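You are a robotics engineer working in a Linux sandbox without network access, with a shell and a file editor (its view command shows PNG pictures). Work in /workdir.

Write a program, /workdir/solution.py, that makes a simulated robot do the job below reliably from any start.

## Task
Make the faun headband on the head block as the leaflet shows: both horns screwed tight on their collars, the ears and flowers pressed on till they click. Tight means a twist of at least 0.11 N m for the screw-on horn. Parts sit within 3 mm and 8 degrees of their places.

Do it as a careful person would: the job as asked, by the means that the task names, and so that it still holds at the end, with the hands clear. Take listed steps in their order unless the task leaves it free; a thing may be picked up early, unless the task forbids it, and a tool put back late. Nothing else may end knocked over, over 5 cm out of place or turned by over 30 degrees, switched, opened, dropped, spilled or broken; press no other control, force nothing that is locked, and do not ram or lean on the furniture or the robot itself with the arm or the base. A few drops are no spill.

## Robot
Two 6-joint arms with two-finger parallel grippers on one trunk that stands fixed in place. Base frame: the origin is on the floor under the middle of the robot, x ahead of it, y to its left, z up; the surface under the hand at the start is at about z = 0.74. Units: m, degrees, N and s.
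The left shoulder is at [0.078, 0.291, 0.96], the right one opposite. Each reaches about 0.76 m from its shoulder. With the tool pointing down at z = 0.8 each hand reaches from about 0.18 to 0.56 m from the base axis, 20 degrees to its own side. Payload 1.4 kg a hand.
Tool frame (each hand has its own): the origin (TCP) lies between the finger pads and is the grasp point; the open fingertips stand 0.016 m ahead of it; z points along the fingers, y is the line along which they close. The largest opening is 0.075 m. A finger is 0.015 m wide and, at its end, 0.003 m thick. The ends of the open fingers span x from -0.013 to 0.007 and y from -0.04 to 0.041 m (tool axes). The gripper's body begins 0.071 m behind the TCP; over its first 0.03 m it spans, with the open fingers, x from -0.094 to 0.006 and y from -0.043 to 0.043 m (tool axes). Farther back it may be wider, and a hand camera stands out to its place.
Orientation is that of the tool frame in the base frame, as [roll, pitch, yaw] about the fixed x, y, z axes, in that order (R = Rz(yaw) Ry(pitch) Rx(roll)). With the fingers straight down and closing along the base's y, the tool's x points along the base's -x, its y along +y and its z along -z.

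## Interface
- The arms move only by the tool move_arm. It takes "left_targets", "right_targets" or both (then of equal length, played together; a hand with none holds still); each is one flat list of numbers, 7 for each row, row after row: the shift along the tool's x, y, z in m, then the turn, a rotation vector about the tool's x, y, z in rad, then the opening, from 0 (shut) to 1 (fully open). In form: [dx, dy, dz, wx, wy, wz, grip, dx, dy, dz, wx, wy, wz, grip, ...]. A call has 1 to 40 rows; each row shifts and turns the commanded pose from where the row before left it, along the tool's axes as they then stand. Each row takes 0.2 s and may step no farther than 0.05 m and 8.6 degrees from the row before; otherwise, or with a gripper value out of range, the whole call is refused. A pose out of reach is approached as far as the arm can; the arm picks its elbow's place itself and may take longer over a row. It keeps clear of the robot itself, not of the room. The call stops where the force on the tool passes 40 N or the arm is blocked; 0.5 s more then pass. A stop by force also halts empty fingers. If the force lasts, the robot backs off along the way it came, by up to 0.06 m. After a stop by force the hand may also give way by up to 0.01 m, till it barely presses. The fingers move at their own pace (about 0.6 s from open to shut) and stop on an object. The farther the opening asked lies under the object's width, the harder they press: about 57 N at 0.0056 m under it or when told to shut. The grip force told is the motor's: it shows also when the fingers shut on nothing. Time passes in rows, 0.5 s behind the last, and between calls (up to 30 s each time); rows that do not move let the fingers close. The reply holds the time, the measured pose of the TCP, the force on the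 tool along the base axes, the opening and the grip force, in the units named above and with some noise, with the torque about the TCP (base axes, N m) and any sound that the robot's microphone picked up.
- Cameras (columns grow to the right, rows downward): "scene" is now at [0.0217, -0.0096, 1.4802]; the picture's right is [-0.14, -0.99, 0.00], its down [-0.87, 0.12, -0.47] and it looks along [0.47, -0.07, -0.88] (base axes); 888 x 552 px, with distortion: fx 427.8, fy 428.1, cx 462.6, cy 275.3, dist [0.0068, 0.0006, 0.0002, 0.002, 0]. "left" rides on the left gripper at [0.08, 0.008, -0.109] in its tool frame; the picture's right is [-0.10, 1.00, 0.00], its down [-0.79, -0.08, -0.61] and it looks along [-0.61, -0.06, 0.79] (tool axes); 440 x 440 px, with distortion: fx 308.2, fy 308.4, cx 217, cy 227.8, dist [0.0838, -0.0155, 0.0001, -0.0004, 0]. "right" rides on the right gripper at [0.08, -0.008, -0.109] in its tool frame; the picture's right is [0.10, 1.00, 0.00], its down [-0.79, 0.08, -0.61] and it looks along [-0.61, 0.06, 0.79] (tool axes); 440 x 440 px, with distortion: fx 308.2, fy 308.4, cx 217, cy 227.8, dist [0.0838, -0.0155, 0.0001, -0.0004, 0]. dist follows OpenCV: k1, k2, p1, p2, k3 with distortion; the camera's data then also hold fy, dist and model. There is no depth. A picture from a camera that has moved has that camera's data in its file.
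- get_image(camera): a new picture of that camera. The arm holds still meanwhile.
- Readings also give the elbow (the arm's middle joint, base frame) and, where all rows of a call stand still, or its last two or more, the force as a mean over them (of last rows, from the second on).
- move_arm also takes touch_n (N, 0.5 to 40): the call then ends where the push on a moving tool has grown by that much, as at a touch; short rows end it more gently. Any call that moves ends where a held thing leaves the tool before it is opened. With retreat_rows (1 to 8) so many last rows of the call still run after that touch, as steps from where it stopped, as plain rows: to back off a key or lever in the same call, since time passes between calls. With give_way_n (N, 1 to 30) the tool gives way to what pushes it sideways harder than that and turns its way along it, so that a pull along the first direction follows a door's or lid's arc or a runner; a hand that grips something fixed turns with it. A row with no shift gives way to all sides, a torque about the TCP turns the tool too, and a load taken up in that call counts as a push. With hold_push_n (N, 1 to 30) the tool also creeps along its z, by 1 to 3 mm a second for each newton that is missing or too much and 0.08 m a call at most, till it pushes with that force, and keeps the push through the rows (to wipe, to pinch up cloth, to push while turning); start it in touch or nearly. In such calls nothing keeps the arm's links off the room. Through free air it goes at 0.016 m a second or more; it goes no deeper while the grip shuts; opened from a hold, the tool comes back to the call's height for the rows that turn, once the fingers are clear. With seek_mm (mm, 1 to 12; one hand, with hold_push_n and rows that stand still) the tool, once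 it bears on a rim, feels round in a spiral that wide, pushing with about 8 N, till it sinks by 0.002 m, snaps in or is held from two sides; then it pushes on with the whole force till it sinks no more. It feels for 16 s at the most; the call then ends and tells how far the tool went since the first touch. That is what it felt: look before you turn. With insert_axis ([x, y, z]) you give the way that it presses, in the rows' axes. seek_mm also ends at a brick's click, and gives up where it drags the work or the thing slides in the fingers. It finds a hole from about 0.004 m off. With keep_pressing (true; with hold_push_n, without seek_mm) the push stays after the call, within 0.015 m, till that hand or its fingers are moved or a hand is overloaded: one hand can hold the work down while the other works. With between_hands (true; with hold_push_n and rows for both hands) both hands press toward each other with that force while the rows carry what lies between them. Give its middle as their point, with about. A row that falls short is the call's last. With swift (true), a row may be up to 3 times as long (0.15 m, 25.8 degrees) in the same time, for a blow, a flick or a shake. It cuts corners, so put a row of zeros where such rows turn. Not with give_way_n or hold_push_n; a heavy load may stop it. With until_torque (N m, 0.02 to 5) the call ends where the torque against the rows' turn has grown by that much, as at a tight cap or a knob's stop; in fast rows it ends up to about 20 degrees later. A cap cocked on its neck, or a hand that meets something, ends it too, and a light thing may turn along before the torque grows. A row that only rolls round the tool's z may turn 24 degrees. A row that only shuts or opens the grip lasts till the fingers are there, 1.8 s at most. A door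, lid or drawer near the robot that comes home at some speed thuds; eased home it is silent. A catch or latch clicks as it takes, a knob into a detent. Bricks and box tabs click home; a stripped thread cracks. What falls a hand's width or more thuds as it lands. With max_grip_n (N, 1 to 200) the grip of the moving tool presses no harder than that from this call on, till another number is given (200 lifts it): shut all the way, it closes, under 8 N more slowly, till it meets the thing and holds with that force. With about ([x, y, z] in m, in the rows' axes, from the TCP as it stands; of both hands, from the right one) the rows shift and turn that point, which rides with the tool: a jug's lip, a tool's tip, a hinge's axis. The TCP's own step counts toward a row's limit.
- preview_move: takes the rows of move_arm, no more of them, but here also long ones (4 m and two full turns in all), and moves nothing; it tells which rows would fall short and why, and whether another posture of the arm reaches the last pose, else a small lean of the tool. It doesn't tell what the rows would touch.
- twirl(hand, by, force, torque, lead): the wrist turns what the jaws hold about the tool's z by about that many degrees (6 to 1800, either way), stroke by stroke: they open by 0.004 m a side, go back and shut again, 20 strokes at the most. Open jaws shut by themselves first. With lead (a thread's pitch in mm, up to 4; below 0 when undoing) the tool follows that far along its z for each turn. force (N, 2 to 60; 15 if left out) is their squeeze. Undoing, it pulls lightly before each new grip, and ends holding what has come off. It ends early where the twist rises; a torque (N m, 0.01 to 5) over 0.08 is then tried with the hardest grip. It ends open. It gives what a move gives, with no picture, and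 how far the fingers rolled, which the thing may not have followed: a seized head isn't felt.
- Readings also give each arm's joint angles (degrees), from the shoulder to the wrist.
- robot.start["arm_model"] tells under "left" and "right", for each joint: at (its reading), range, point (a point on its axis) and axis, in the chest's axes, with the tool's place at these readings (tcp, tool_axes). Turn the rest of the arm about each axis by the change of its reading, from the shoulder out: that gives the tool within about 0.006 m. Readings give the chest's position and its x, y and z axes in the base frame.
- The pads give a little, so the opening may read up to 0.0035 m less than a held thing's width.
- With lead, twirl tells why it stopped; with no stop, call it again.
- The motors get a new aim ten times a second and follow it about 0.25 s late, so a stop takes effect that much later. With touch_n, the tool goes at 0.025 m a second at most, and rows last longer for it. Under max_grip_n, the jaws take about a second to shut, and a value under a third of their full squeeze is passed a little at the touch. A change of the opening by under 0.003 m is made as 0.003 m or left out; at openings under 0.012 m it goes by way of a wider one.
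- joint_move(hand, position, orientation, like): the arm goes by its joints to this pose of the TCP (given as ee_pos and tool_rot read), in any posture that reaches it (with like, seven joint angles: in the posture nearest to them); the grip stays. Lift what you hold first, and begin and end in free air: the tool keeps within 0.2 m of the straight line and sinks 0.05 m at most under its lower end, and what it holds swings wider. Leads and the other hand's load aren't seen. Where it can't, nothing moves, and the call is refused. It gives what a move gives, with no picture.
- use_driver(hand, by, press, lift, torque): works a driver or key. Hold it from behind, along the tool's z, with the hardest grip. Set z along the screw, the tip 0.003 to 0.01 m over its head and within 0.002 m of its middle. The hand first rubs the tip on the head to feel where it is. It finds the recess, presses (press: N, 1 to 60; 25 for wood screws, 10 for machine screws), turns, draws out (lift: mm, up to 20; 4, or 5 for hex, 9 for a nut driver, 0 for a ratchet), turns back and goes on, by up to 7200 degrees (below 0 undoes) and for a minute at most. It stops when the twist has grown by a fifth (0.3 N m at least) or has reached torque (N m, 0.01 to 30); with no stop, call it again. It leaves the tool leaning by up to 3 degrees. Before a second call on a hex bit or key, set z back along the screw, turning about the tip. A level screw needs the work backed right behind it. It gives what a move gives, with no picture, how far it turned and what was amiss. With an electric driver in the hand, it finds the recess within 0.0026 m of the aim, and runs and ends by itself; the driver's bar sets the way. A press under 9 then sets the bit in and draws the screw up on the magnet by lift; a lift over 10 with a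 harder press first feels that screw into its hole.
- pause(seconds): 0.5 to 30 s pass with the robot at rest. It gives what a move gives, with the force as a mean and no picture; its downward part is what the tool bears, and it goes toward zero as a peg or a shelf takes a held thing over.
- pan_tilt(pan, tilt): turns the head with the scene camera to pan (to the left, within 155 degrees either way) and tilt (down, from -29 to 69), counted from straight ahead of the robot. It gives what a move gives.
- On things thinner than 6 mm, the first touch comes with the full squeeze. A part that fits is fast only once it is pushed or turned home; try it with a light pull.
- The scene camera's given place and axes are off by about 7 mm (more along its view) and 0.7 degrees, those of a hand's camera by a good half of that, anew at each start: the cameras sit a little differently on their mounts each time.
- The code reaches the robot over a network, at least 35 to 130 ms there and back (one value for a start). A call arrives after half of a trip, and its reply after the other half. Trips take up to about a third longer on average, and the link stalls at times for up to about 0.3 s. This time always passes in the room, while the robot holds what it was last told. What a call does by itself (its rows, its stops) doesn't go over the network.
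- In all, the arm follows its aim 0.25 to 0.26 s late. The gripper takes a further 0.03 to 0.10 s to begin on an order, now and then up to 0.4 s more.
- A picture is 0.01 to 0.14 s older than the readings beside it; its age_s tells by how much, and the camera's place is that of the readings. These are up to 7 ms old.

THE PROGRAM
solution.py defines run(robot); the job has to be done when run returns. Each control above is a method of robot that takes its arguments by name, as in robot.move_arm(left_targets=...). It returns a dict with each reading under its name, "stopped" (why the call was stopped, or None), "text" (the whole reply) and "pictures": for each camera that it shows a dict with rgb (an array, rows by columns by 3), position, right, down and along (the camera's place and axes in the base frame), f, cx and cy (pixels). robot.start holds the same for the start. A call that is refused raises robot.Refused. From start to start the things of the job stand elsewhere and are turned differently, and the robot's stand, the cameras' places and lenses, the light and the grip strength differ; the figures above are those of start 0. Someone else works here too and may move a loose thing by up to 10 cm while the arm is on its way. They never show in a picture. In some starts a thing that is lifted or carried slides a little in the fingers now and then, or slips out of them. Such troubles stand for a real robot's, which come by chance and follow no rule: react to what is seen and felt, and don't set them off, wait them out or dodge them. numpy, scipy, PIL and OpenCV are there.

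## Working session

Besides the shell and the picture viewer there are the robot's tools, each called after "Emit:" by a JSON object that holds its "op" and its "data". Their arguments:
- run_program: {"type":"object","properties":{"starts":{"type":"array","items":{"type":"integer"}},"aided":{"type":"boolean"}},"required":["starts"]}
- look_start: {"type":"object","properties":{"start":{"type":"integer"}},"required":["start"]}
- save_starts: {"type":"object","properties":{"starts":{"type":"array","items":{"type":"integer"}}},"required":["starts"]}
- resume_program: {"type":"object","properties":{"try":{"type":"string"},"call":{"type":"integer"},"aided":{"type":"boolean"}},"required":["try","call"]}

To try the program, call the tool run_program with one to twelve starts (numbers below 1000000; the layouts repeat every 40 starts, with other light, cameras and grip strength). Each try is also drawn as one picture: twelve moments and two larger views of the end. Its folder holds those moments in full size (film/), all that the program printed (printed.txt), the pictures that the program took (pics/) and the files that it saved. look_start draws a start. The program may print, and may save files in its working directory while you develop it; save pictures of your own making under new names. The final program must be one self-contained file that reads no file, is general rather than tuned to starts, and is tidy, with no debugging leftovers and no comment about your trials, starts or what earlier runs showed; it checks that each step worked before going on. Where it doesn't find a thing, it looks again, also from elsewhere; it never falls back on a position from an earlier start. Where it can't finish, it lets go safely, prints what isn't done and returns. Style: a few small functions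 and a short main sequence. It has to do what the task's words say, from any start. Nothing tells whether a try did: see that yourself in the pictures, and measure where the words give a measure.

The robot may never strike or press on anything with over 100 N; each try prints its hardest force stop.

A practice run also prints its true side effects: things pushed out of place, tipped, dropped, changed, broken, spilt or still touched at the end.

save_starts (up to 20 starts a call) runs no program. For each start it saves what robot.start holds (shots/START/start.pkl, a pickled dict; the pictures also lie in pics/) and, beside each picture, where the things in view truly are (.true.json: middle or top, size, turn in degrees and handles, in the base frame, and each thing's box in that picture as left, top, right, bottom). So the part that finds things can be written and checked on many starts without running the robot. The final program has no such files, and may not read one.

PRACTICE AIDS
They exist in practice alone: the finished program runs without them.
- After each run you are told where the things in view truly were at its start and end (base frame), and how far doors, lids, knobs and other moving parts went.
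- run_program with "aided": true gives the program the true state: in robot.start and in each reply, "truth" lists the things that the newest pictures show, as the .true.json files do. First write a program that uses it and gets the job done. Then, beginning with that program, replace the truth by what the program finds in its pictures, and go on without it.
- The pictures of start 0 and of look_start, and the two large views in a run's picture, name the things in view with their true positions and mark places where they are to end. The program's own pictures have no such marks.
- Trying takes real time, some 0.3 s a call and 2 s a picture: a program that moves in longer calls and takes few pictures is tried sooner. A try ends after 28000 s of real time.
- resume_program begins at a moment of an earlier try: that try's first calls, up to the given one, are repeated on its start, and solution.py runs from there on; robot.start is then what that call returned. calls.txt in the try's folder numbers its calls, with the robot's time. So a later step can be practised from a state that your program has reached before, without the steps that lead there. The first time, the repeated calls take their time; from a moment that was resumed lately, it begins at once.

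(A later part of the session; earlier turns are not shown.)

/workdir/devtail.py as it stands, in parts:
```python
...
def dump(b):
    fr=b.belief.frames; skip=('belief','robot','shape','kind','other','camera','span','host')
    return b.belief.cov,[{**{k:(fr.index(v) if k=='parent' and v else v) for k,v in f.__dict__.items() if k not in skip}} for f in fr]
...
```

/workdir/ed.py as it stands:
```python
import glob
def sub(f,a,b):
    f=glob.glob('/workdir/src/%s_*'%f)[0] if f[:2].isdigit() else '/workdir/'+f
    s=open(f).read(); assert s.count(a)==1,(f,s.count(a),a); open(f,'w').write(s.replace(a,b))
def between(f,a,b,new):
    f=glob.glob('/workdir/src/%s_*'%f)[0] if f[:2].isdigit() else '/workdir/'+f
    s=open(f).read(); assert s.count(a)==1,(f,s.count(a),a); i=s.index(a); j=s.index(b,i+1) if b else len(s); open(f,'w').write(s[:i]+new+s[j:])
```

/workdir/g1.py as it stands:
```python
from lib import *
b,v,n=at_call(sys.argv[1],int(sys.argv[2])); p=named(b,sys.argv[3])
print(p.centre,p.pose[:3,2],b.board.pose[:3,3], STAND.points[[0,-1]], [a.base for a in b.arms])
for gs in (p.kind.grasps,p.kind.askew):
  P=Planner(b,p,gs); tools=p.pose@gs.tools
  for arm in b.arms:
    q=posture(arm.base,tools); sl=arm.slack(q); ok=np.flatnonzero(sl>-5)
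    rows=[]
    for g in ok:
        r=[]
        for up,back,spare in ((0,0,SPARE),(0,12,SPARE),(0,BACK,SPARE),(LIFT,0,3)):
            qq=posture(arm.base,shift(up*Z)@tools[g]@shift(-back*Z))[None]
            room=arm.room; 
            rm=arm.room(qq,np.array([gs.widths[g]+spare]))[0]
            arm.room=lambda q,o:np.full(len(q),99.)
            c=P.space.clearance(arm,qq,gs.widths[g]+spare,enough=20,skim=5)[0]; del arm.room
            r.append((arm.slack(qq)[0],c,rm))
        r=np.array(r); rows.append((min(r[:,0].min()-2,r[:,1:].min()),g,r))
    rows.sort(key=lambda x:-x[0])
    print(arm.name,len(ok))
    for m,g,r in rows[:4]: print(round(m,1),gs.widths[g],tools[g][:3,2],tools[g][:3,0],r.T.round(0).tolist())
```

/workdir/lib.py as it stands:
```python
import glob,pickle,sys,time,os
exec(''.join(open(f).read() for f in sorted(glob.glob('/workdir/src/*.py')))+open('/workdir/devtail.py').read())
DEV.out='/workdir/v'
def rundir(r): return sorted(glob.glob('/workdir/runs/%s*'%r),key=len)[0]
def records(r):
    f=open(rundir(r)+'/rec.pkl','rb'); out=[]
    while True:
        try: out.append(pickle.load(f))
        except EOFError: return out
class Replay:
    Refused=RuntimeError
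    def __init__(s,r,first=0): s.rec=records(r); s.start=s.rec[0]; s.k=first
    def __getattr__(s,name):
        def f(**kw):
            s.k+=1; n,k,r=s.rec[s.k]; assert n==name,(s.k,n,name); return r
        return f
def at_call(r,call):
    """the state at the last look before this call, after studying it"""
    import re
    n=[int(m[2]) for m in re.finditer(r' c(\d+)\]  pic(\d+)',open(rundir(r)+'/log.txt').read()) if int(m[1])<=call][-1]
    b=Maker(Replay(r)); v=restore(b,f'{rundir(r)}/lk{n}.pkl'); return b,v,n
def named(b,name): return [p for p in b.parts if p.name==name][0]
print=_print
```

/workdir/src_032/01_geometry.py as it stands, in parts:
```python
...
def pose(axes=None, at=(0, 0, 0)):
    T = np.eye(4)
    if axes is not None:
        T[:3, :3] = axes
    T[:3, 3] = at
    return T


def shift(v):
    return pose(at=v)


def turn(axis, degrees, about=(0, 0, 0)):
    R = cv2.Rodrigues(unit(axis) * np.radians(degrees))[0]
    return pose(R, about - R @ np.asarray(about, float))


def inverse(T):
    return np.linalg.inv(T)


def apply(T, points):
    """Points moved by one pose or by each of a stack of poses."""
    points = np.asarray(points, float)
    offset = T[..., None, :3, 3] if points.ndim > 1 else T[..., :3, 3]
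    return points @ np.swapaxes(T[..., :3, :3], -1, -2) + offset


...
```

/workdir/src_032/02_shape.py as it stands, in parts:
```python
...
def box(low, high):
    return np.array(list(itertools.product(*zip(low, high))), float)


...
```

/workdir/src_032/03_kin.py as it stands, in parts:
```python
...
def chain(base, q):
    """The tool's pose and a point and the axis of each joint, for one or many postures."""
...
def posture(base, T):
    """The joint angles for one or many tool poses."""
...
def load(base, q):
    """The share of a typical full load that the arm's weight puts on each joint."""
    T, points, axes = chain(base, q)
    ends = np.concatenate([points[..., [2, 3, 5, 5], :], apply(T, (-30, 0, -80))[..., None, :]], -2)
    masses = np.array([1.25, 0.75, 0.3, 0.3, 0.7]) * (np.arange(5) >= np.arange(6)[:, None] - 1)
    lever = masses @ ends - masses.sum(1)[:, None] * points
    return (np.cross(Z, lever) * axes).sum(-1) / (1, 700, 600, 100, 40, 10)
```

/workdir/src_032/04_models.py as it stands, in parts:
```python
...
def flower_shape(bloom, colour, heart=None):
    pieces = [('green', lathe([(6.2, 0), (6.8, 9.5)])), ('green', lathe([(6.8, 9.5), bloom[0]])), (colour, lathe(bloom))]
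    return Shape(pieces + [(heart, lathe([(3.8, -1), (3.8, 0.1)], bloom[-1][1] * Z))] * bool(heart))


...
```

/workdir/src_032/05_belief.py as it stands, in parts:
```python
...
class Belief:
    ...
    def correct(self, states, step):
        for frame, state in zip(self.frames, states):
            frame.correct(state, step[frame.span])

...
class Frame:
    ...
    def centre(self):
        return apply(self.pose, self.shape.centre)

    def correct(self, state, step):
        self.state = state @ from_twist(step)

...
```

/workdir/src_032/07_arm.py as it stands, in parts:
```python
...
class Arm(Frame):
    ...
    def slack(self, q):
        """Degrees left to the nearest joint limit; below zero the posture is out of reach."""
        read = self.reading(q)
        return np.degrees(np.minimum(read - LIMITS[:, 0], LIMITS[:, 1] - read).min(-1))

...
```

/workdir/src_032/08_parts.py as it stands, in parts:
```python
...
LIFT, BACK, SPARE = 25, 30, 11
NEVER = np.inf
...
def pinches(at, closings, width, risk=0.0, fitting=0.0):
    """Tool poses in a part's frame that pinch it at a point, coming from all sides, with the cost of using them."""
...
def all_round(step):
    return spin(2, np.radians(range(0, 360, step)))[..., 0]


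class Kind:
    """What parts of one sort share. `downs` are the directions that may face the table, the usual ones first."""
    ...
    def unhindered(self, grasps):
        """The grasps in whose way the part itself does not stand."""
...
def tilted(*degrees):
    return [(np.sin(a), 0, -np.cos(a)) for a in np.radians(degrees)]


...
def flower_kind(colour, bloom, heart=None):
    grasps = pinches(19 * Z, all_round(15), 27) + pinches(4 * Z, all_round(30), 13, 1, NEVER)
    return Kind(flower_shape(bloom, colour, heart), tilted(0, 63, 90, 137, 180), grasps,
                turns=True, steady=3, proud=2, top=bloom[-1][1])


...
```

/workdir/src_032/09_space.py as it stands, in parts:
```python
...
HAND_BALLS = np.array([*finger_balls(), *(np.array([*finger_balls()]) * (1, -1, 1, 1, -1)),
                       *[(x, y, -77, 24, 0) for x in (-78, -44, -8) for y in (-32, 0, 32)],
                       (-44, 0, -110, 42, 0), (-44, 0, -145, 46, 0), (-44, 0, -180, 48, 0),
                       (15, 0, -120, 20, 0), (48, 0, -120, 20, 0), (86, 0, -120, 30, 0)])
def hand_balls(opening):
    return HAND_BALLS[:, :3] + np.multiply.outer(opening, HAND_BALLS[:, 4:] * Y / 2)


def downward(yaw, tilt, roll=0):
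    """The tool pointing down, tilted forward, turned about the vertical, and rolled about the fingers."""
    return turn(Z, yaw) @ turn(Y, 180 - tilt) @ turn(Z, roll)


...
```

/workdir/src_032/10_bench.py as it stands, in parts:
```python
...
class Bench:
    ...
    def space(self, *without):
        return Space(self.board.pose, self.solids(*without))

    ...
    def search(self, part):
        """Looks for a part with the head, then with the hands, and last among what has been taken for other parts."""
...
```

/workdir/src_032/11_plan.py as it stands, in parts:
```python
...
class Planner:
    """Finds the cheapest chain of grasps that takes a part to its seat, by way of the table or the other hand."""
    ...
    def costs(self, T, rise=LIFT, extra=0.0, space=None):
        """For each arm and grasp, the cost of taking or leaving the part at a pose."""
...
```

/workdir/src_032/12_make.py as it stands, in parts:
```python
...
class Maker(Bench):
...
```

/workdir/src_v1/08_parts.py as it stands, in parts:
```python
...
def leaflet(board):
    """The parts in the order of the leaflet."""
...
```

```bash
cd /workdir && cat src/04_models.py && ls runs | grep start8 && cat fake.py
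```

```text
# ---------------------------------------------------------------- what the things look like

# Mean and scatter of brightness, redness and yellowness, in logarithms. 'none' only hides what lies behind it.
COLOURS = {
    'board': ((5.00, 0.04, 0.33), (0.35, 0.030, 0.08)),
    'peg': ((4.47, 0.12, 0.47), (0.39, 0.029, 0.08)),
    'head': ((4.66, 0.11, 0.46), (0.37, 0.025, 0.08)),
    'dark': ((3.90, 0.01, 0.04), (0.45, 0.040, 0.10)),
    'hand': ((3.70, 0.02, 0.03), (0.50, 0.090, 0.14)),
    'steel': ((4.60, 0.00, 0.12), (0.50, 0.050, 0.10)),
    'brown': ((3.90, 0.18, 0.23), (0.44, 0.043, 0.08)),
    'green': ((3.90, -0.27, 0.50), (0.55, 0.120, 0.13)),
    'moss': ((4.30, -0.44, 0.67), (0.45, 0.080, 0.10)),
    'root': ((3.98, 0.14, 0.26), (0.42, 0.049, 0.12)),
    'horn': ((4.28, 0.06, 0.51), (0.44, 0.030, 0.13)),
    'tip': ((4.52, 0.02, 0.62), (0.45, 0.033, 0.13)),
    'ear': ((4.57, 0.18, 0.48), (0.31, 0.020, 0.05)),
    'lining': ((4.65, 0.26, 0.12), (0.35, 0.040, 0.06)),
    'gold': ((4.75, -0.07, 0.88), (0.38, 0.075, 0.27)),
    'yellow': ((4.50, -0.20, 1.17), (0.38, 0.090, 0.23)),
    'white': ((5.25, 0.01, 0.12), (0.32, 0.025, 0.07)),
    'red': ((3.50, 1.00, 0.10), (0.45, 0.260, 0.10)),
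    'pink': ((4.14, 0.59, -0.08), (0.45, 0.120, 0.09)),
}
NUMBER = {colour: k + 1 for k, colour in enumerate(COLOURS)}
TABLE, BOARD_HALF, BOARD_THICK = 740.0, np.array([135.0, 420.0]), 9.0
REST, COLLAR_THICK, THREAD = 39.4, 9.7, 7.0
STUD, EAR_PEG, CROWN = np.array([0, 41.1, 113.4]), np.array([0, 86.0, 65.3]), np.array([0, 0, 117.7])
VINE = np.array([(-47.1, 0, 111.6), (-44.1, 34.1, 105.6), (-35.1, 66.1, 88.6)])
MIRROR = np.array([1, -1, 1])


def both_sides(pieces):
    return pieces + [(colour, points * MIRROR) for colour, points in pieces]


def post(at, radius, height):
    return lathe([(radius, 0), (radius, height - 1), (radius - 0.8, height)], at, sides=10)


def head_shape():
    dome = [(np.cos(a), 85.3 + 65.2 * np.sin(a) ** 1.04) for a in np.radians(np.linspace(0, 87, 12))]
    cheek = np.array([(x, y, z) for x, z in ((12, 38.4), (21.5, 38.4), (17.7, 65), (22, 65)) for y in (60, 78)])
    rest = [('dark', cheek), ('dark', cheek * (-1, 1, 1)), ('dark', box((-21.5, 62, 32), (21.5, 78.7, 38.4)))]
    return Shape([('head', lathe([(1, 30.5), *dome], sides=40) * (76, 66, 1)), ('dark', lathe([(40, 12), (40, 31)])),
                  ('dark', lathe([(81.7, 0), (81.7, 11), (78.5, 12.7)], sides=48)), *both_sides(rest)], 4)


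def pegs_shape():
    side = [post((-85.4, 335, 0), 4.3, 9), box((-97, 377.5, 0), (-74, 381.7, 17.5)),
            *[post((-90, y, 0), 2, 4) for y in (140, 200, 260)]]
    pegs = [*side, *[points * MIRROR for points in side],
            *[box((x - 4.3, y - 11.5, 0), (x + 4.3, y + 11.5, 18.5)) for x in (57, 93) for y in (187.3, 323.3)],
            *[post((75, y, 0), 2.7, 7) for y in (-160, -245)], *[post((-20, y, 0), 3, 5) for y in (-150, -220)]]
    return Shape([('peg', points) for points in pegs], 3)


def band_shape():
    bow = [(70 * np.cos(a), 45.3 + 69.6 * np.sin(a), np.cos(a), np.sin(a)) for a in np.radians(range(0, 91, 10))]
    cuts = [[(x, y - d * ny, z - d * nz) for x in (-13, 13) for d in (0, 3.3)] for y, z, ny, nz in [(70, 0, 1, 0), *bow]]
    boss = lathe([(11.4, 0), (11.4, -14.3)], sides=24)
    boss[24:, 2] -= 0.8 * boss[24:, 1]
    twig = [*(VINE - 9.9 * Z), (-23.9, 72.1, 67.9), (-11.5, 71.2, 58.2)]
    leaf = np.array([(0, -2.7, 0), (0, 2.7, 0), (13.6, -3, 0), (13.6, 3, 0), (17.6, 0, 0), (13.6, 0, 2), (13.6, 0, -2)])
    side = [('brown', np.vstack(pair)) for pair in zip(cuts, cuts[1:])]
    side += [('brown', boss + STUD), ('steel', post(STUD, 3, 18.8)),
             ('brown', box((-8.8, 66, 60.3), (8.8, 95, 65.3))), ('steel', post(EAR_PEG, 3.3, 11))]
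    side += [('green', rod(a, b, 2.5)) for a, b in zip(twig, twig[1:])]
    side += [('green', apply(turn(Z, 180 - yaw), leaf) + VINE[k] - 7 * Z)
             for k, yaw in ((0, 38), (1, -18), (1, 58), (2, 2), (2, 78))]
    knots = [*VINE, *(VINE[1:] * MIRROR)]
    return Shape([*both_sides(side), ('green', lathe([(5.1, -4), (5.1, 0)], CROWN)),
                  *[('green', lathe([(5.5, -10), (5.5, 0)], at)) for at in knots],
                  *[('steel', post(at, 1.5, 8.2)) for at in [*knots, CROWN]]])


def horn_shape():
    middle = np.c_[(0, 0, 1, 3.5, 7.3, 12.7, 19.6, 26.8), np.zeros(8), np.linspace(0, 74, 8)]
    along = [Z, *unit(np.gradient(middle, axis=0))[1:]]
    rings = [apply(pose(np.c_[np.cross(Y, z), Y, z], at), lathe([(r, 0)]))
             for at, z, r in zip(middle, along, (17.1, 16.3, 14.9, 13, 10.6, 7.6, 4.5, 1.1))]
    colours = ['root'] * 2 + ['horn'] * 2 + ['tip'] * 3
    return Shape([(colour, np.vstack(rings[k:k + 2])) for k, colour in enumerate(colours)], blends=True)


def ear_shape(side):
    widths = (3.4, 8.2, 13.2, 16.8, 18.5, 17.6, 14.6, 10.2, 5.8, 1)
    leaf = lathe(zip(widths, (0, 4, 10, 18, 27, 36, 45, 54, 61, 67.1)), sides=16) * (0.3, 1, 1)
    lining = (leaf - 32 * Z) * (0.6, 0.72, 0.75) + (-2.7, 0, 32)
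    return Shape([('ear', lathe([(8.5, 0), (8.5, 18), (5, 22.1)])), ('ear', apply(LEAF, leaf) * (1, side, 1)),
                  ('lining', apply(LEAF, lining) * (1, side, 1))], blends=True)


def flower_shape(bloom, colour, heart=None):
    pieces = [('green', lathe([(6.2, 0), (6.8, 9.5)])), ('green', lathe([(6.8, 9.5), bloom[0]])), (colour, lathe(bloom))]
    return Shape(pieces + [(heart, lathe([(3.8, -1), (3.8, 0.1)], bloom[-1][1] * Z))] * bool(heart))


# Along a finger: tool z, its far edge in tool x, and its inner and outer face.
FINGER = np.array([(-74, -92, 1.2, 26), (-58, -92, 1.2, 25), (-44, -57.4, 0.9, 19.5), (-29, -37.8, 0.6, 13.3),
                   (-14, -27.5, 0.3, 7.1), (12.6, -4.9, -0.3, 2.45)])


@lru_cache(maxsize=40)
def hand_shape(opening):
    cuts = [[(x, y + opening / 2, z) for x in (far, 7.1) for y in faces] for z, far, *faces in FINGER]
    finger = [('hand' if k else 'none', np.vstack(cuts[k:k + 2])) for k in range(5)]
    return Shape([*both_sides(finger), ('none', box((-94, -45, -92), (9, 45, -58))),
                  ('none', lathe([(32, -200), (32, -92)], (-44, 0, 0))), ('none', box((64, -24, -136), (104, 24, -112)))], 4)


LEAF = shift((1.1, 6.6, 16.2)) @ turn(X, -62.3)
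ROSE, DAISY = [(8.6, 11.3), (12.2, 14.6), (13.5, 21), (8.2, 23.9)], [(8.3, 12), (11.8, 14), (12.4, 20.8), (5.9, 22.8)]
HEAD, PEGS, BAND, HORN = head_shape(), pegs_shape(), band_shape(), horn_shape()
BOARD = Shape([*PEGS.pieces, *[('board', box((x, y, -BOARD_THICK), (x + 134.5, y + 140, 0)))
                               for x in (-134.5, 0) for y in range(-420, 420, 140)]], 5)
COLLAR = Shape([('moss', lathe([(18.1, 0), (20.1, 2.8), (19.6, 6.5), (14, COLLAR_THICK)], sides=32))])
STAND = Shape([('none', box((-100, -440, 795), (161, 440, 865)))], 200)
NEIGHBOURS = Shape([('none', box((40, -900, 0), (400, -495, 125)))], 200)
LEAFLET = Shape([('white', box((0, -210, 0), (3, 210, 299)))], 8)
LINKS = [Shape([('none', lathe([(45, -35), (45, length + 35)], sides=10))], 15) for length in (UPPER_ARM, FOREARM, 85, 60)]
018_start8
019_start8
# dry run with an ideal robot and ideal sight: python fake.py start firstpart lastpart
from lib import *
from lib import _print
L=pickle.load(open('layouts.pkl','rb')); s=int(sys.argv[1]); DEV.out=f'/workdir/v/fake{s}'; os.makedirs(DEV.out,exist_ok=True)
class Fake:
    Refused=RuntimeError
    def __init__(f): f.start=records('022')[0]; f.t=0; f.w={'left':75,'right':75}; f.n=0
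    def reply(f):
        r=dict(stopped=None,text='heard: click' if DEV.pushing else '',t=f.t); DEV.t=f.t; DEV.calls+=1
        for a in b.arms:
            q=posture(a.base,f.T[a.name]); fl=-a.sign
            r[a.name+'_joint angles']=np.insert(np.degrees(q)*(fl,1,1,1,fl,fl)+(0,0,0,0,90,0),2,0); r[a.name+'_ee_pos']=chain(a.base,q)[0][:3,3]/1000; r[a.name+'_width']=f.w[a.name]/1000; r[a.name+'_wrist_torque']=[0,0,.3]; r[a.name+'_finger_force']=r[a.name+'_ft_force']=0
        DEV.last=r; return r
    def joint_move(f,**k): f.t+=.8; return f.reply()
    def move_arm(f,**k):
        for a in b.arms:
            for row in np.reshape(k.get(a.name+'_targets',[]),(-1,7)):
                f.T[a.name]=f.T[a.name]@from_twist([*row[3:6],*row[:3]*1000]); f.t+=.2
                f.w[a.name]=row[6]*75 if row[6]>0 else min(f.w[a.name],f.width.get(a.name,0))
        f.t+=.7; return f.reply()
LAG*=0; LAG_DOUBT*=0; STIFFNESS*=100
f=Fake(); b=Maker(f); d=L[s]; b.board.state=d['board']; b.leaflet.state=d['leaflet']; f.width={}
for a in b.arms: a.read=np.radians([55*a.sign,0,90,75,0,0]); a.correct(0*a.state,np.zeros(42)); a.aim=a.pose
f.T={a.name:a.pose for a in b.arms}; first,last=int(sys.argv[2]),int(sys.argv[3])
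for p,(fo,T,seat) in zip(b.parts,d['parts']): p.seat=seat; p.down=-T[2,:3]; p.found,p.parent,p.state=fo,b.board,T
nouns=[p.noun for p in b.parts]; b.parts.sort(key=lambda p:(nouns.index(p.noun),-p.seat[1,3]))
for p in b.parts[:first]: p.found,p.parent,p.state,p.done=1,p.host,p.seat,True
class V:
    def __init__(v,c): v.eye=c.pose[:3,3]; f.t+=2; f.n+=1; say(' look',c.name)
    def shows(v,t): return True
Bench.look=lambda s,c:V(c)
def insp(s,p): s.peer(p.centre,[s.peer(p.centre,subject=p).eye],subject=p)
Bench.inspect=insp
def nosearch(s,p): raise Trouble('nowhere')
Bench.search=nosearch
wrap(Maker,'pinch',None,lambda s,a,p,t,w,fo:f.width.update({a.name:w-1}))
wrap(Maker,'poke',None,lambda s,p:f.width.clear())
def _st(s,a,h,t,testing=0): f.width[a.name]=31
Maker.has_arrived=lambda s,a,h:True
wrap(Maker,'stroke',None,_st)
t0=time.time()
for p in b.parts[first:last+1]:
    t=f.t
    try: b.fit_on(p)
    except Trouble as e: print(s,'FAILED',e); b.clear_away(); p.found,p.parent,p.state,p.done=1,p.host,p.seat,True
    _print(f'{p.noun[:3]}{f.t-t:.0f}',end=' ',flush=True)
if last==12: b.band.state=b.band.state@turn(Y,3); b.straighten(); b.clear_away()
_print('|',s,'t',round(f.t),'looks',f.n,'cpu',round(time.time()-t0))
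```

```bash
cd /workdir && export OMP_NUM_THREADS=1 && cat > g2.py <<'E'
from lib import *
import re
# true horn yaw after each look from the last twist on
for run in sys.argv[1:]:
    d=rundir(run); out=[]; n=0; tw_=[]
    for l in open(d+'/log.txt'):
        if m:=re.search(r'\]  pic(\d+)',l): n=int(m[1])
        if 'TWIST' in l and 'True' in l: tw_.append((n,l.split('TWIST')[1].strip()[:110]))
    last=n
    for k,(n0,l) in enumerate(tw_):
        seq=[]
        for n in range(n0-1,last+1):
            try: t=pickle.load(open(f'{d}/lk{n}.pkl','rb'))[4]
            except Exception: continue
            hs=sorted([x for x in t or [] if 'horn' in x['name'] and x['centre'][2]>0.93 and x['centre'][2]<0.953],key=lambda x:-x['centre'][1]); bd=[x for x in t or [] if 'vine' in x['name']]
            if not bd: continue
            hs=[h for h in hs if (h['centre'][1]>bd[0]['centre'][1])==(k==0)]
            if hs:
                y=round(hs[0]['yaw']-bd[0]['yaw'],1)
                if not seq or abs(seq[-1][1]-y)>1: seq.append((n-n0,y))
        print(run,k,seq[:8],l[:70])
E
python g2.py 032_start{24,25,26,27,28,29,30,31,32,33,34,35}
```

```text
032_start24 0 [(-1, 49.0), (0, 0.0)] 0.3 True [0.5, 0.62] [ 1.8 -0.5  0.4 -0.4  0.6  1.1] 30.9
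032_start24 1 [(-1, 44.0), (0, 3.0), (1, -2.0)] 0.3 True [0.15, 0.19, 0.22, 0.17, 0.18, 1.0] [5.6 0.1 1.5 0.5 1.4 0.7]
032_start25 0 [(-1, 70.0), (0, -1.0)] 0.3 True [0.12, 0.6] [ 1.9 -0.5  0.  -0.  -0.6  0.5] 31.0
032_start25 1 [(-1, 82.0), (0, -5.0)] 0.3 True [0.45, 0.47] [1.7 0.2 0.  0.4 1.4 0.4] 31.3
032_start26 0 [(-1, 78.0), (0, -1.0)] 0.3 True [0.28, 0.25, 0.28, 0.34] [ 3.7 -0.3  0.5  0.3  1.8  0.4] 31.3
032_start26 1 [(-1, 49.0), (0, -2.0)] 0.3 True [0.3, 0.19, 0.07, 0.05, 0.09, 0.3, 0.29, 0.23, 0.2, 0.43] [ 8
032_start27 0 [(-1, 49.0), (0, -2.0)] 0.3 True [-0.02, 0.61, 0.71] [ 2.4 -0.5  0.1 -0.8  1.6  0.3] 31.6
032_start27 1 [(-1, 64.0), (0, 0.0)] 0.3 True [0.78] [ 0.9 -0.   0.4 -0.3  0.2  0.6] 31.2
032_start28 0 [(-1, 45.0), (0, -2.0)] 0.3 True [0.58, 0.61] [1.6 0.  0.  0.3 1.5 0.8] 31.4
032_start28 1 [(-1, 48.0), (0, 6.0), (1, 3.0)] 0.3 True [0.19, 0.21, 0.54] [ 2.8 -0.1  1.2  0.3  0.4  0.3] 31.5
032_start29 0 [(-1, 80.0), (0, -2.0)] 0.3 True [0.23, 0.37, 0.36] [ 2.6 -0.2 -0.1 -0.2  1.2  0.5] 31.4
032_start29 1 [(-1, 54.0), (0, -1.0)] 0.3 True [0.46, 0.05, 0.03, 0.41, 0.39] [ 4.1 -1.3  0.9 -1.   3.   1.2
032_start30 0 [(-1, 70.0), (0, 3.0)] 0.3 True [0.36, 0.48] [2.  0.  0.3 0.2 0.2 0. ] 31.0
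032_start30 1 [(-1, 55.0), (0, 1.0)] 0.3 True [0.01, 0.1, 0.42, 0.37] [ 3.8 -0.3  0.9  0.1  1.6  0.3] 31.4
032_start31 0 [(-1, 58.0), (0, 1.0)] 0.3 True [0.38, 0.39] [ 1.7 -0.1  0.3 -0.1 -0.3  0.3] 30.9
032_start31 1 [(-1, 53.0), (0, -1.0)] 0.3 True [0.45, 0.66] [ 2.  -0.2  0.8  0.6  0.9  0.4] 31.5
032_start32 0 [(-1, 44.0), (0, -1.0)] 0.3 True [0.2, 0.29, 0.16, 0.28, 0.06, 0.01, -0.01, 0.11, 0.19, 0.12, 
032_start32 1 [(-1, 67.0), (0, -2.0)] 0.3 True [0.92] [ 0.9  0.1  0.8 -0.1  0.1  0.7] 31.3
032_start33 0 [(-1, 44.0), (0, 1.0)] 0.3 True [0.38, 0.32] [ 1.7 -0.6  0.8 -0.6 -0.2  1. ] 30.8
032_start33 1 [(-1, 42.0), (0, 1.0)] 0.3 True [1.03] [ 0.9 -0.1  0.9 -0.1  0.1 -0.1] 31.1
032_start34 0 [(-1, 96.0), (0, -1.0)] 0.3 True [0.04, 0.91] [ 1.8  0.  -0.1 -0.1  0.6 -0.2] 31.2
032_start34 1 [(-1, 46.0), (0, 0.0)] 0.3 True [0.88] [ 0.7 -0.3  0.3 -0.1  1.2  1.1] 31.5
032_start35 0 [(-1, 69.0), (0, 0.0)] 0.3 True [-0.02, 0.79] [ 1.6 -0.   0.2 -0.4 -0.6  0.3] 31.5
032_start35 1 [(-1, 54.0), (0, -1.0)] 0.3 True [1.12] [ 0.9  0.1 -0.1 -0.6  0.9  0.3] 31.2
```

```bash
cd /workdir && export OMP_NUM_THREADS=1 && grep -n "PRINT" runs/019_start8/log.txt | head -3; python g1.py 019_start8 $(grep "no hand reaches" runs/019_start8/log.txt | head -1 | sed 's/.* c\([0-9]*\)\].*/\1/') "$(grep "no hand reaches" runs/019_start8/log.txt | head -1 | sed 's/.*PRINT \(.*\): no.*/\1/')"; python - <<'E'
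import pickle,numpy as np
np.set_printoptions(precision=0,suppress=True,linewidth=200)
L=pickle.load(open('/workdir/layouts.pkl','rb'))
names='band col col horn horn ear ear pink pink dai dai sun red'.split()
for s in sorted(L):
    d=L[s]; B=d['board']
    print(s,B[:2,3],[(n,*(B@T)[:2,3].round().astype(int).tolist(),int(np.degrees(np.arccos(T[2,2].clip(-1,1))))) for n,(f,T,seat) in zip(names,d['parts']) if (B@T)[0,3]<262])
E
```

```text
0 [476. -30.] []
1 [392. -24.] [('pink', 244, -125, 0)]
2 [485.  84.] []
3 [481. 135.] []
4 [489.  67.] []
5 [335. 122.] [('col', 216, -5, 0), ('ear', 188, 307, 90), ('pink', 201, 454, 3), ('sun', 223, 563, 3), ('red', 187, -323, 4)]
6 [377. -34.] [('col', 229, -237, 23), ('horn', 210, -97, 97), ('horn', 197, -325, 78), ('ear', 202, 44, 90), ('sun', 254, -11, 2), ('red', 232, -437, 0)]
7 [489. 129.] []
8 [335. -74.] [('col', 182, -109, 16), ('pink', 187, 364, 2), ('pink', 243, -427, 0), ('dai', 180, 248, 5)]
9 [423. 123.] []
10 [418. -33.] []
11 [430. -19.] []
12 [420.  22.] []
13 [471.  38.] []
14 [393. -27.] [('col', 257, -248, 25), ('pink', 254, 174, 61)]
15 [384. -69.] [('col', 259, -42, 3), ('pink', 250, -393, 89), ('sun', 243, 48, 87), ('red', 241, -97, 0)]
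16 [435.  71.] []
17 [369.  79.] [('pink', 231, -99, 60), ('dai', 247, 357, 2), ('sun', 248, 48, 2)]
18 [522.  28.] []
19 [470.  28.] []
20 [492.  69.] []
21 [475.  35.] []
22 [522. -32.] []
23 [376.  71.] [('col', 241, -197, 3), ('horn', 223, 52, 93)]Traceback (most recent call last):
  File "/workdir/g1.py", line 2, in <module>
    b,v,n=at_call(sys.argv[1],int(sys.argv[2])); p=named(b,sys.argv[3])
                              ~~~^^^^^^^^^^^^^
ValueError: invalid literal for int() with base 10: ''
```

View /workdir/runs/019_start8/film.png

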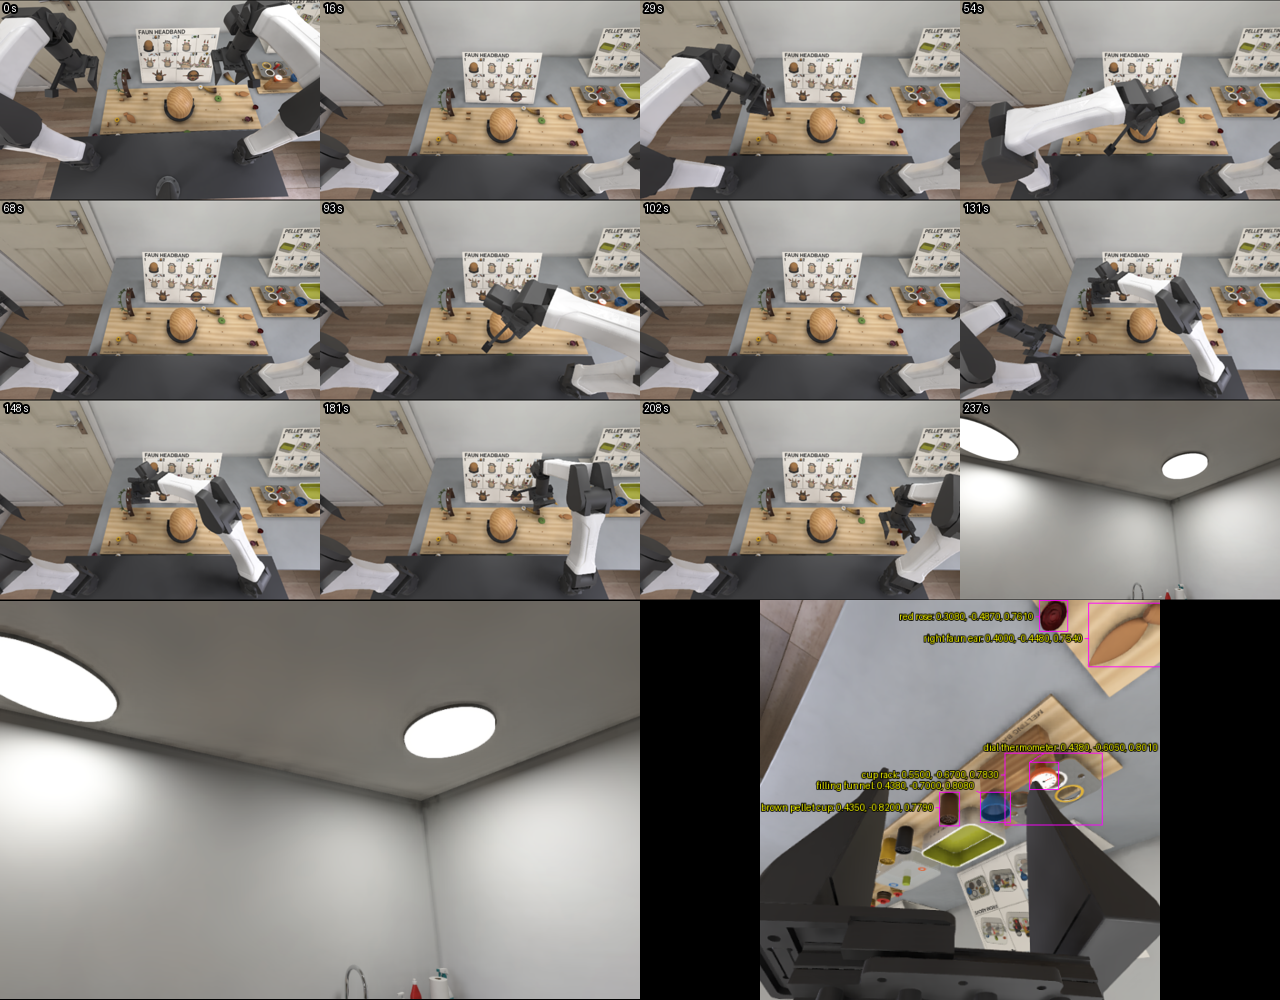

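```bash
cd /workdir && export OMP_NUM_THREADS=1 && cat > g3.py <<'E'
from lib import *
L=pickle.load(open('layouts.pkl','rb'))
b=Maker(Replay('022'))
for a in b.arms: a.read=np.radians([55*a.sign,0,90,75,0,0]); a.correct(0*a.state,np.zeros(42))
b.leaflet.state=L[0]['leaflet']
def setup(hx,hy,k,T):
    b.board.state=shift((hx,hy,749))
    for i,p in enumerate(b.parts):
        p.found=0; p.done=False
        if i<k: p.found,p.parent,p.state,p.done=1,p.host,p.seat,True
    p=b.parts[k]; p.found,p.parent,p.state=1,b.board,T; p.down=-T[2,:3]; return p
pool={}
for s,d in L.items():
    for k,(f,T,seat) in enumerate(d['parts']):
        c=apply(T,b.parts[k].shape.centre)
        if k and f and abs(c[0])>125: pool.setdefault((b.parts[k].noun if k<7 else 'flower',int(np.sign(c[0]))),[]).append((k,T,c))
if __name__=='__main__':
    print({k:len(v) for k,v in pool.items()})
    print(np.sort([abs(c[1]) for v in pool.values() for k,T,c in v if c[0]<0]).round()); print(np.sort([abs(c[1]) for v in pool.values() for k,T,c in v if c[0]>0]).round())
    rng=np.random.default_rng(0)
    for hx in map(int,sys.argv[1:]):
        side=-1 if hx<450 else 1
        for noun in ('collar','horn','ear','flower'):
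            src=pool.get((noun,-1),[])+pool.get((noun,1),[]); out=[]
            for dy in (0,40,80,120,200,330):
                r=''
                for i in range(6):
                    k,T,c=src[rng.integers(len(src))]
                    if np.sign(c[0])!=side: T=turn(Z,180)@T; c=c*(-1,-1,1)
                    p=setup(hx,rng.choice([-75,-25,25,75,125]),k,shift((0,dy*rng.choice([-1,1])-c[1],0))@T)
                    r+='.' if Planner(b,p).costs(p.pose).min()<NEVER else 'a' if Planner(b,p,p.kind.askew).costs(p.pose,10).min()<NEVER else 'X'
                out.append(r)
            print(hx,noun,*out,flush=True)
E
(time python g3.py 330 380 > v/g3a.txt) 2>&1 | grep real & python g3.py 430 480 530 > v/g3b.txt; wait; cat v/g3a.txt; tail -12 v/g3b.txt
```

```text
real	2m3.854s
{('horn', 1): 7, ('ear', -1): 5, ('flower', -1): 41, ('ear', 1): 3, ('flower', 1): 12, ('collar', 1): 5, ('collar', -1): 14, ('horn', -1): 6}
[  9.  14.  23.  24.  25.  28.  30.  30.  30.  33.  54.  55.  57.  60.  62.  73.  88.  92.  93. 100. 100. 102. 112. 118. 125. 136. 138. 145. 146. 148. 154. 158. 177. 190. 199. 202. 206. 212. 215.
 217. 221. 256. 257. 269. 277. 278. 280. 296. 296. 297. 302. 321. 322. 333. 335. 348. 361. 366. 372. 388. 393. 406. 434. 435. 440. 445.]
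[ 22.  29.  42.  59.  59.  67.  71.  87. 131. 147. 154. 164. 165. 169. 224. 238. 243. 259. 260. 275. 294. 303. 303. 312. 321. 322. 326.]
330 collar XXXXXX XaXXaa X...Xa ....X. ..XX.. ......
330 horn XXXXXX XXXXXX XaXaaX Xaaa.a a..aa. aa..XX
330 ear XXXXXX XaXXXX XXXXaX aaaXX. .Xaa.X a..aaa
330 flower XXXXXX XX.aXX X.X.X. .X.... ....a. ......
380 collar a.aaa. ....a. ...... ...... ...... ......
380 horn .X.X.. XXXXXa XaXXXa ....a. ...... ......
380 ear a.a..a aaa.Xa ..a.aa aaa... ..a... a.....
380 flower X..... ...... ....X. ...a.a ...... ......
430 collar ...... ...... ...... ...... ...... ......
430 horn aaXXaX ...a.. .a.... ...... ...... ......
430 ear ....a. .a.... aaa... .a.... ...... ......
430 flower .a..a. a....a a...a. ...... ...... ......
480 collar aaX.aX ..aa.. .a.... ....a. ...... ......
480 horn aXaXXa aXXXaX aa..aX Xa.... XXX... ......
480 ear XaXa.a aXaXXX .aXaaX a.aaaa .aa... X.....
480 flower Xaaaaa .a.... ...Xaa ...... ...... ......
530 collar XXXXXX aXXXXa .a.aaa ...... ...a.. ...a..
530 horn XXXXXX XaXXXX Xa.aXa .XaXaX .XX.a. .XX.a.
530 ear XXXXXX XXXXXX aaXXXa XaaaXX aaXaXa XaaX.X
530 flower XXXXXX .XXXaa X..... ....a. .X..X. ......
```

```bash
cd /workdir && export OMP_NUM_THREADS=1 && python - <<'E'
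from ed import *
sub('08',"""    grasps = pinches(19 * Z, all_round(15), 27) + pinches(4 * Z, all_round(30), 13, 1, NEVER)
    return Kind(flower_shape(bloom, colour, heart), tilted(0, 63, 90, 137, 180), grasps,
                turns=True, steady=3, proud=2, top=bloom[-1][1])""","""    top = bloom[-1][1]
    grasps = pinches(19 * Z, all_round(15), 27) + pinches(4 * Z, all_round(30), 13, 1, NEVER) + pinches(top / 2 * Z, [Z, -Z], top, 6, NEVER)
    return Kind(flower_shape(bloom, colour, heart), tilted(0, 63, 90, 137, 180), grasps, turns=True, steady=3, proud=2, top=top)""")
E
cat > g4.py <<'E'
from g3 import *
pool={}
for s,d in L.items():
    for k,(f,T,seat) in enumerate(d['parts']):
        c=apply(T,b.parts[k].shape.centre)
        if k and f and abs(c[0])>110: pool.setdefault((b.parts[k].noun if k<7 else 'flower',int(np.sign(c[0]))),[]).append((k,T,c,d['leaflet'],d['board'][0,3]))
def feasible(p): return '.' if Planner(b,p).costs(p.pose).min()<NEVER else 'a' if Planner(b,p,p.kind.askew).costs(p.pose,10).min()<NEVER else ''
if __name__=='__main__':
    rng=np.random.default_rng(0); hard=[]
    print([(n,round(hx,-1),*c[:2].round().tolist(),round(lf[0,3])) for (n,s),v in pool.items() for k,T,c,lf,hx in v if s>0 and abs(c[1])<135])
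    for hx in map(int,sys.argv[1:]):
        side=-1 if hx<450 else 1
        for noun in ('collar','horn','ear','flower'):
            src=pool[noun,side]; out=[]
            for dy in (0,40,80,120,200,330):
                r=''
                for i in range(6):
                    k,T,c,b.leaflet.state,_=src[rng.integers(len(src))]; case=hx,rng.choice([-75,-25,25,75,125]),k,shift((0,dy*rng.choice([-1,1])-c[1],0))@T
                    p=setup(*case); x=feasible(p)
                    if not x:
                        for o in b.parts[:k]: o.found=0
                        x='e' if feasible(p) else 'X'; hard.append((case,b.leaflet.state,x))
                    r+=x
                out.append(r)
            print(hx,noun,*out,flush=True)
    pickle.dump(hard,open(f'v/hard{sys.argv[1]}.pkl','wb'))
E
python g4.py 330 380 > v/g3a.txt & python g4.py 480 530 430 > v/g3b.txt; wait; sed 's/np.float64//g' v/g3a.txt; tail -12 v/g3b.txt; python g1.py 032_start25 995 sunflower | head -11
```

```text
[('horn', (430.0), 125.0, -111.0, 213), ('horn', (420.0), 132.0, 67.0, 209), ('horn', (380.0), 118.0, -130.0, 185), ('flower', (390.0), 128.0, 29.0, 184), ('flower', (480.0), 127.0, -87.0, 186), ('flower', (480.0), 121.0, 7.0, 189), ('flower', (490.0), 129.0, -59.0, 207), ('flower', (490.0), 126.0, 131.0, 204), ('flower', (430.0), 119.0, 89.0, 213), ('flower', (370.0), 116.0, -99.0, 207), ('flower', (480.0), 147.0, -42.0, 208), ('flower', (520.0), 113.0, 91.0, 208), ('flower', (380.0), 152.0, -71.0, 214), ('flower', (380.0), 115.0, 20.0, 214), ('collar', (490.0), 126.0, 59.0, 207), ('collar', (330.0), 125.0, -77.0, 218), ('collar', (420.0), 139.0, 22.0, 218), ('collar', (490.0), 125.0, -84.0, 192)]
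330 collar XXXXXX aaa.ea aa..a. ...... ....X. ......
330 horn XXX.XX X.XXXX XXXeXa Xa.XX. XX.XXX X.XXXX
330 ear XXXXXX aaaXXe a.XXaX XXXa.a aaaa.a ....aa
330 flower XXXXXX ee.aee ..X... aX.... a..... ....a.
380 collar .....a ...... ...... ...... ...... ......
380 horn .X.XX. XXXX.. ea.aXX ...a.. .....a ......
380 ear .aaa.. .....a a....a a.a.aa ..a... a.....
380 flower a..... ...... ...... ...... ...... ......
480 collar aXaaX. aaa..X ...... ...... ...... ......
480 horn XaXXaa XXaaXX X.aaaX X..... ...... ......
480 ear XXXXXX aXXaXa X.XaXa aXa..X aX.a.. aa....
480 flower aaaaa. ..aa.. ...X.. X..... ...... ...aa.
530 collar XXXXXX a.XXaa .a..a. ..X.a. a..... ......
530 horn XXXXXX XaXXaX aa.XaX aa.a.a ..a.aX ......
530 ear XXXXXX XXXXXX aaXXXX .aXaXa X.Xa.a XaX..a
530 flower XXXXXX aX..Xa .a...a ...... ...... ......
430 collar ...... ...... ...... ...... ...... ......
430 horn a....e aa.... .....a ...... ...... ......
430 ear aaa.a. a....a .....a ...... ...... ......
430 flower ...... ...a.. ....aa ...... ...... ......
[218.2   59.96 755.62] [-0.97  0.26  0.02] [367.25  18.65 750.84] [[-100. -440.  795.]
 [ 161.  440.  865.]] [array([ 60. , 300. , 960.2]), array([  60. , -300. ,  960.2])]
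left 152
-10.2 22.8 [-0.15 -0.51 -0.85] [ 0.21  0.82 -0.53] [[26.0, 26.0, 26.0, 28.0], [-10.0, 1.0, 9.0, 5.0], [6.0, 10.0, 19.0, 14.0]]
-11.3 22.8 [-0.09 -0.28 -0.96] [-0.24 -0.92  0.3 ] [[4.0, 5.0, 6.0, 4.0], [-10.0, -11.0, 2.0, -2.0], [18.0, 20.0, 22.0, 19.0]]
-11.5 22.8 [-0.03 -0.03 -1.  ] [-0.26 -0.97  0.04] [[-4.0, -4.0, -3.0, -4.0], [-10.0, -12.0, 0.0, -3.0], [13.0, 14.0, 15.0, 14.0]]
-11.7 22.8 [-0.09 -0.28 -0.96] [ 0.24  0.92 -0.3 ] [[36.0, 36.0, 36.0, 37.0], [-12.0, -9.0, 2.0, -2.0], [-1.0, 0.0, 9.0, 5.0]]
right 153
-10.0 22.8 [ 0.04  0.22 -0.97] [-0.26 -0.94 -0.22] [[53.0, 53.0, 53.0, 53.0], [-10.0, -2.0, -3.0, -2.0], [-7.0, -7.0, -3.0, -3.0]]
-10.0 22.8 [-0.03 -0.03 -1.  ] [-0.26 -0.97  0.04] [[43.0, 41.0, 38.0, 39.0], [-10.0, 4.0, 5.0, 4.0], [2.0, 2.0, 4.0, 2.0]]
-10.0 22.8 [-0.09 -0.28 -0.96] [-0.24 -0.92  0.3 ] [[16.0, 13.0, 9.0, 13.0], [-10.0, 10.0, 12.0, 9.0], [7.0, 8.0, 10.0, 7.0]]
```

```bash
cd /workdir && export OMP_NUM_THREADS=1 && python g1.py 032_start25 995 sunflower | tail -10; cat > g5.py <<'E'
from g3 import *
def tips(at):
    tips = box((-4.9, -2.4, 12.6), (7.1, 2.4, 12.6))
    for yaw, tilt, roll in itertools.product(range(0, 360, 15), (15, 30, 45, 55, 70), range(-180, 180, 30)):
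        T = downward(yaw, tilt, roll)
        corners = apply(T, tips)
        yield shift(at - corners[corners[:, 2] < corners[:, 2].min() + 0.5].mean(0)) @ T, 0, tilt / 10, 0
res={}
for case,lf,x in pickle.load(open(f'v/hard{sys.argv[1]}.pkl','rb')):
    b.leaflet.state=lf; p=setup(*case); r=''
    skin=apply(p.pose,p.shape.skin); c=p.centre; dy=c[1]-case[1]
    for gen in touches,tips:
      for sgn in (1,-1):
        way=Y*sgn*(1 if dy>=0 else -1)
        behind=c-way*(((c-skin)@way).max()+8); behind[2]=max(skin[:,2].min()+4,c[2]-4)
        gs=p.kind.unhindered((inverse(p.pose)@t,*rest) for t,*rest in gen(behind)); P=Planner(b,p,gs)
        cs=P.costs(p.pose,10); cs=P.costs(shift(25*way)@p.pose,10,cs); cs=P.costs(shift(50*way)@p.pose,10,cs)
        r+='+' if cs.min()<NEVER else '-'
    res.setdefault((case[0],p.noun if case[2]<7 else 'flower'),[]).append(f'{abs(dy):.0f}{r}')
for k,v in res.items(): print(*k,*v)
E
python g5.py 330 > v/g3a.txt & python g5.py 480 > v/g3b.txt; wait; cat v/g3a.txt v/g3b.txt
```

```text
left 7090
0.8 22.8 [-0.03 -0.03 -1.  ] [-0.19  0.98 -0.03] [[50.0, 50.0, 52.0, 51.0], [1.0, 3.0, 5.0, 3.0], [14.0, 14.0, 15.0, 14.0]]
-1.5 22.8 [ 0.06 -0.58 -0.82] [-0.42 -0.75  0.5 ] [[10.0, 9.0, 8.0, 9.0], [0.0, -0.0, -2.0, 0.0], [9.0, 8.0, 7.0, 9.0]]
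-1.8 22.8 [-0.03 -0.03 -1.  ] [ 0.03  1.   -0.03] [[49.0, 49.0, 50.0, 50.0], [-2.0, -1.0, 1.0, -1.0], [9.0, 10.0, 11.0, 10.0]]
-4.0 22.8 [ 0.04  0.22 -0.97] [-0.19  0.96  0.21] [[46.0, 44.0, 40.0, 42.0], [-3.0, -3.0, -4.0, -3.0], [8.0, 7.0, 7.0, 8.0]]
right 7396
2.5 22.8 [-0.09 -0.28 -0.96] [-0.64 -0.72  0.27] [[16.0, 13.0, 8.0, 12.0], [8.0, 20.0, 18.0, 19.0], [3.0, 14.0, 21.0, 18.0]]
2.2 22.8 [-0.03 -0.03 -1.  ] [-0.26 -0.97  0.04] [[42.0, 40.0, 37.0, 38.0], [2.0, 4.0, 6.0, 4.0], [2.0, 2.0, 5.0, 3.0]]
1.3 22.8 [-0.09 -0.28 -0.96] [-0.45 -0.84  0.29] [[15.0, 12.0, 7.0, 12.0], [1.0, 15.0, 17.0, 14.0], [10.0, 13.0, 15.0, 12.0]]
-1.3 22.8 [-0.03 -0.03 -1.  ] [-0.03 -1.    0.03] [[43.0, 41.0, 38.0, 39.0], [1.0, 1.0, 3.0, 1.0], [-1.0, -1.0, 1.0, -1.0]]
330 collar 0---- 0---- 0---- 0---- 0---- 0---- 40---- 200++++
330 horn 0---- 0---- 0---- 0---- 0---- 40---- 40---- 40---- 40---- 40---- 80---- 80---- 80-+-+ 80---- 80---- 120-+-+ 120---- 120---- 200++++ 200-+-+ 200++++ 200++++ 200++++ 330++++ 330++++ 330++++ 330++++ 330++++
330 ear 0---- 0---- 0---- 0---- 0---- 0---- 40---- 40---- 40---- 80---+ 80---+ 80---- 120-+-+ 120--++ 120-+-+
330 flower 0---- 0---- 0---- 0---- 0---- 0---- 40---- 40---- 40---- 40---- 80---- 120----
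380 horn 0++++ 0++++ 0++++ 40++++ 40++++ 40++++ 40++++ 80++++ 80++++ 80++++
480 collar 0---- 0---- 40----
480 horn 0---- 0---- 0---- 40-+-+ 40-+-+ 40---- 40-+-+ 80---- 80---- 120----
480 ear 0---- 0---- 0---- 0---- 0---- 0---- 40-+-+ 40-+-+ 40---- 80-+-+ 80-+-+ 80-+-+ 120++++ 120++++ 200++++
480 flower 80---- 120----
530 collar 0---- 0---- 0---- 0---- 0---- 0---- 40---- 40---- 120++++
530 horn 0---- 0---- 0---- 0---- 0---- 0---- 40---- 40---- 40---- 40---- 80---- 80-+-+ 200----
530 ear 0---- 0---- 0---- 0---- 0---- 0---- 40---- 40---- 40---- 40---- 40---- 40---- 80-+-+ 80---- 80++++ 80-+-+ 120++++ 120-+-+ 200++++ 200++++ 330++++ 330++++
530 flower 0---- 0---- 0---- 0---- 0---- 0---- 40---- 40----
430 horn 0++++
```

```bash
cd /workdir && export OMP_NUM_THREADS=1 && cat > g6.py <<'E'
from g3 import *
def margins(p,gs,top=3,lifts=((0,0,SPARE),(0,12,SPARE),(0,BACK,SPARE),(10,0,3))):
  P=Planner(b,p,gs); tools=p.pose@gs.tools; out=[]
  for arm in b.arms:
    ok=np.flatnonzero(arm.slack(posture(arm.base,tools))>2); m=np.full(len(ok),99.); why=np.zeros((len(ok),2),int)
    for i,(up,back,spare) in enumerate(lifts):
        keep=m>-25; ok,m,why=ok[keep],m[keep],why[keep]
        if not len(ok): break
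        q=posture(arm.base,shift(up*Z)@tools[ok]@shift(-back*Z)); T,j,_=chain(arm.base,q)
        limbs=[j[:,k]+(j[:,k+1]-j[:,k])*s for k,s in ((1,.5),(1,.75),(2,0),(2,.25),(2,.5),(2,.75),(3,0),(4,0),(4,.8))]
        C=np.concatenate([apply(T,hand_balls(gs.widths[ok]+spare)),np.stack(limbs,1)],1); R=np.r_[HAND_BALLS[:,3],[50]*9]
        x,y,z=np.moveaxis(apply(P.space.to_board,C),-1,0); ob=np.maximum(abs(x)-135,abs(y)-420)
        g=[np.minimum(z+9,np.hypot(z.clip(0),ob.clip(0)))*1.,P.space.tree.query(C,distance_upper_bound=60)[0]]
        for corners,Tb in P.space.boxes: at=apply(Tb,C); g.append(np.linalg.norm(at-at.clip(corners[0],corners[-1]),axis=-1)-3)
        g=np.array(g)-R; g[0]*=np.where(R<5,20,5); g=np.moveaxis(g,0,1).reshape(len(ok),-1); mm=np.where(arm.slack(q)>2,g.min(1),-99); w=np.c_[np.unravel_index(g.argmin(1),(5,len(R)))]
        why[mm<m]=w[mm<m]; m=np.minimum(m,mm)
    for k in np.argsort(-m)[:top]: out.append((round(m[k],1),arm.name,['table','things','leaflet','stand','nb'][why[k,0]],(HAND_BALLS[why[k,1],:4].round().tolist() if why[k,1]<len(HAND_BALLS) else f'limb{why[k,1]-len(HAND_BALLS)}'),gs.widths[ok[k]],tools[ok[k]][:3,2],tools[ok[k]][:3,0]))
  return sorted(out,key=lambda r:-r[0])
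if __name__=='__main__':
  d=L[8]; b.leaflet.state=d['leaflet']
  for k in (1,2):
    T=d['parts'][k][1]; p=setup(330,-75,k,T)
    if p.centre[0]<200:
      print(p.centre,p.pose[:3,2])
      for band in (1,0):
        for o in b.parts[:k]: o.found=band
        for r in margins(p,p.kind.askew): print(band,*r)
E
python g6.py
```

```text
[ 176.09 -108.43  747.85] [-0.29  0.02  0.96]
1 -12.9 left things [-78.0, 32.0, -77.0, 24.0] 40 [-0.18  0.2  -0.96] [-0.86  0.44  0.25]
1 -13.1 left things [-78.0, 32.0, -77.0, 24.0] 40 [-0.18  0.2  -0.96] [-0.86  0.44  0.25]
1 -13.4 left things [-78.0, 32.0, -77.0, 24.0] 40 [-0.18  0.2  -0.96] [-0.86  0.44  0.25]
1 -14.1 right stand [-0.0, 13.0, -65.0, 15.0] 40 [-0.11 -0.44 -0.89] [-0.86 -0.41  0.31]
1 -15.1 right things limb7 40 [-0.09  0.34 -0.94] [-0.95  0.25  0.18]
1 -15.2 right stand [-0.0, 13.0, -65.0, 15.0] 40 [-0.09 -0.37 -0.93] [-0.87 -0.43  0.26]
0 -4.2 right stand [1.0, -11.0, -49.0, 12.0] 40 [-0.27  0.49 -0.83] [-0.81  0.34  0.47]
0 -8.0 right stand [1.0, -11.0, -49.0, 12.0] 40 [-0.3   0.46 -0.84] [-0.71  0.48  0.52]
0 -8.4 right stand [1.0, -11.0, -49.0, 12.0] 40 [-0.3   0.46 -0.84] [-0.71  0.48  0.52]
0 -12.3 left things [-78.0, 32.0, -77.0, 24.0] 40 [-0.22  0.08 -0.97] [-0.94  0.23  0.23]
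0 -12.5 left things [-44.0, 32.0, -77.0, 24.0] 40 [-0.22  0.08 -0.97] [-0.94  0.23  0.23]
0 -12.5 left things [-51.0, 13.0, -65.0, 15.0] 40 [-0.22  0.08 -0.97] [-0.94  0.23  0.23]
```

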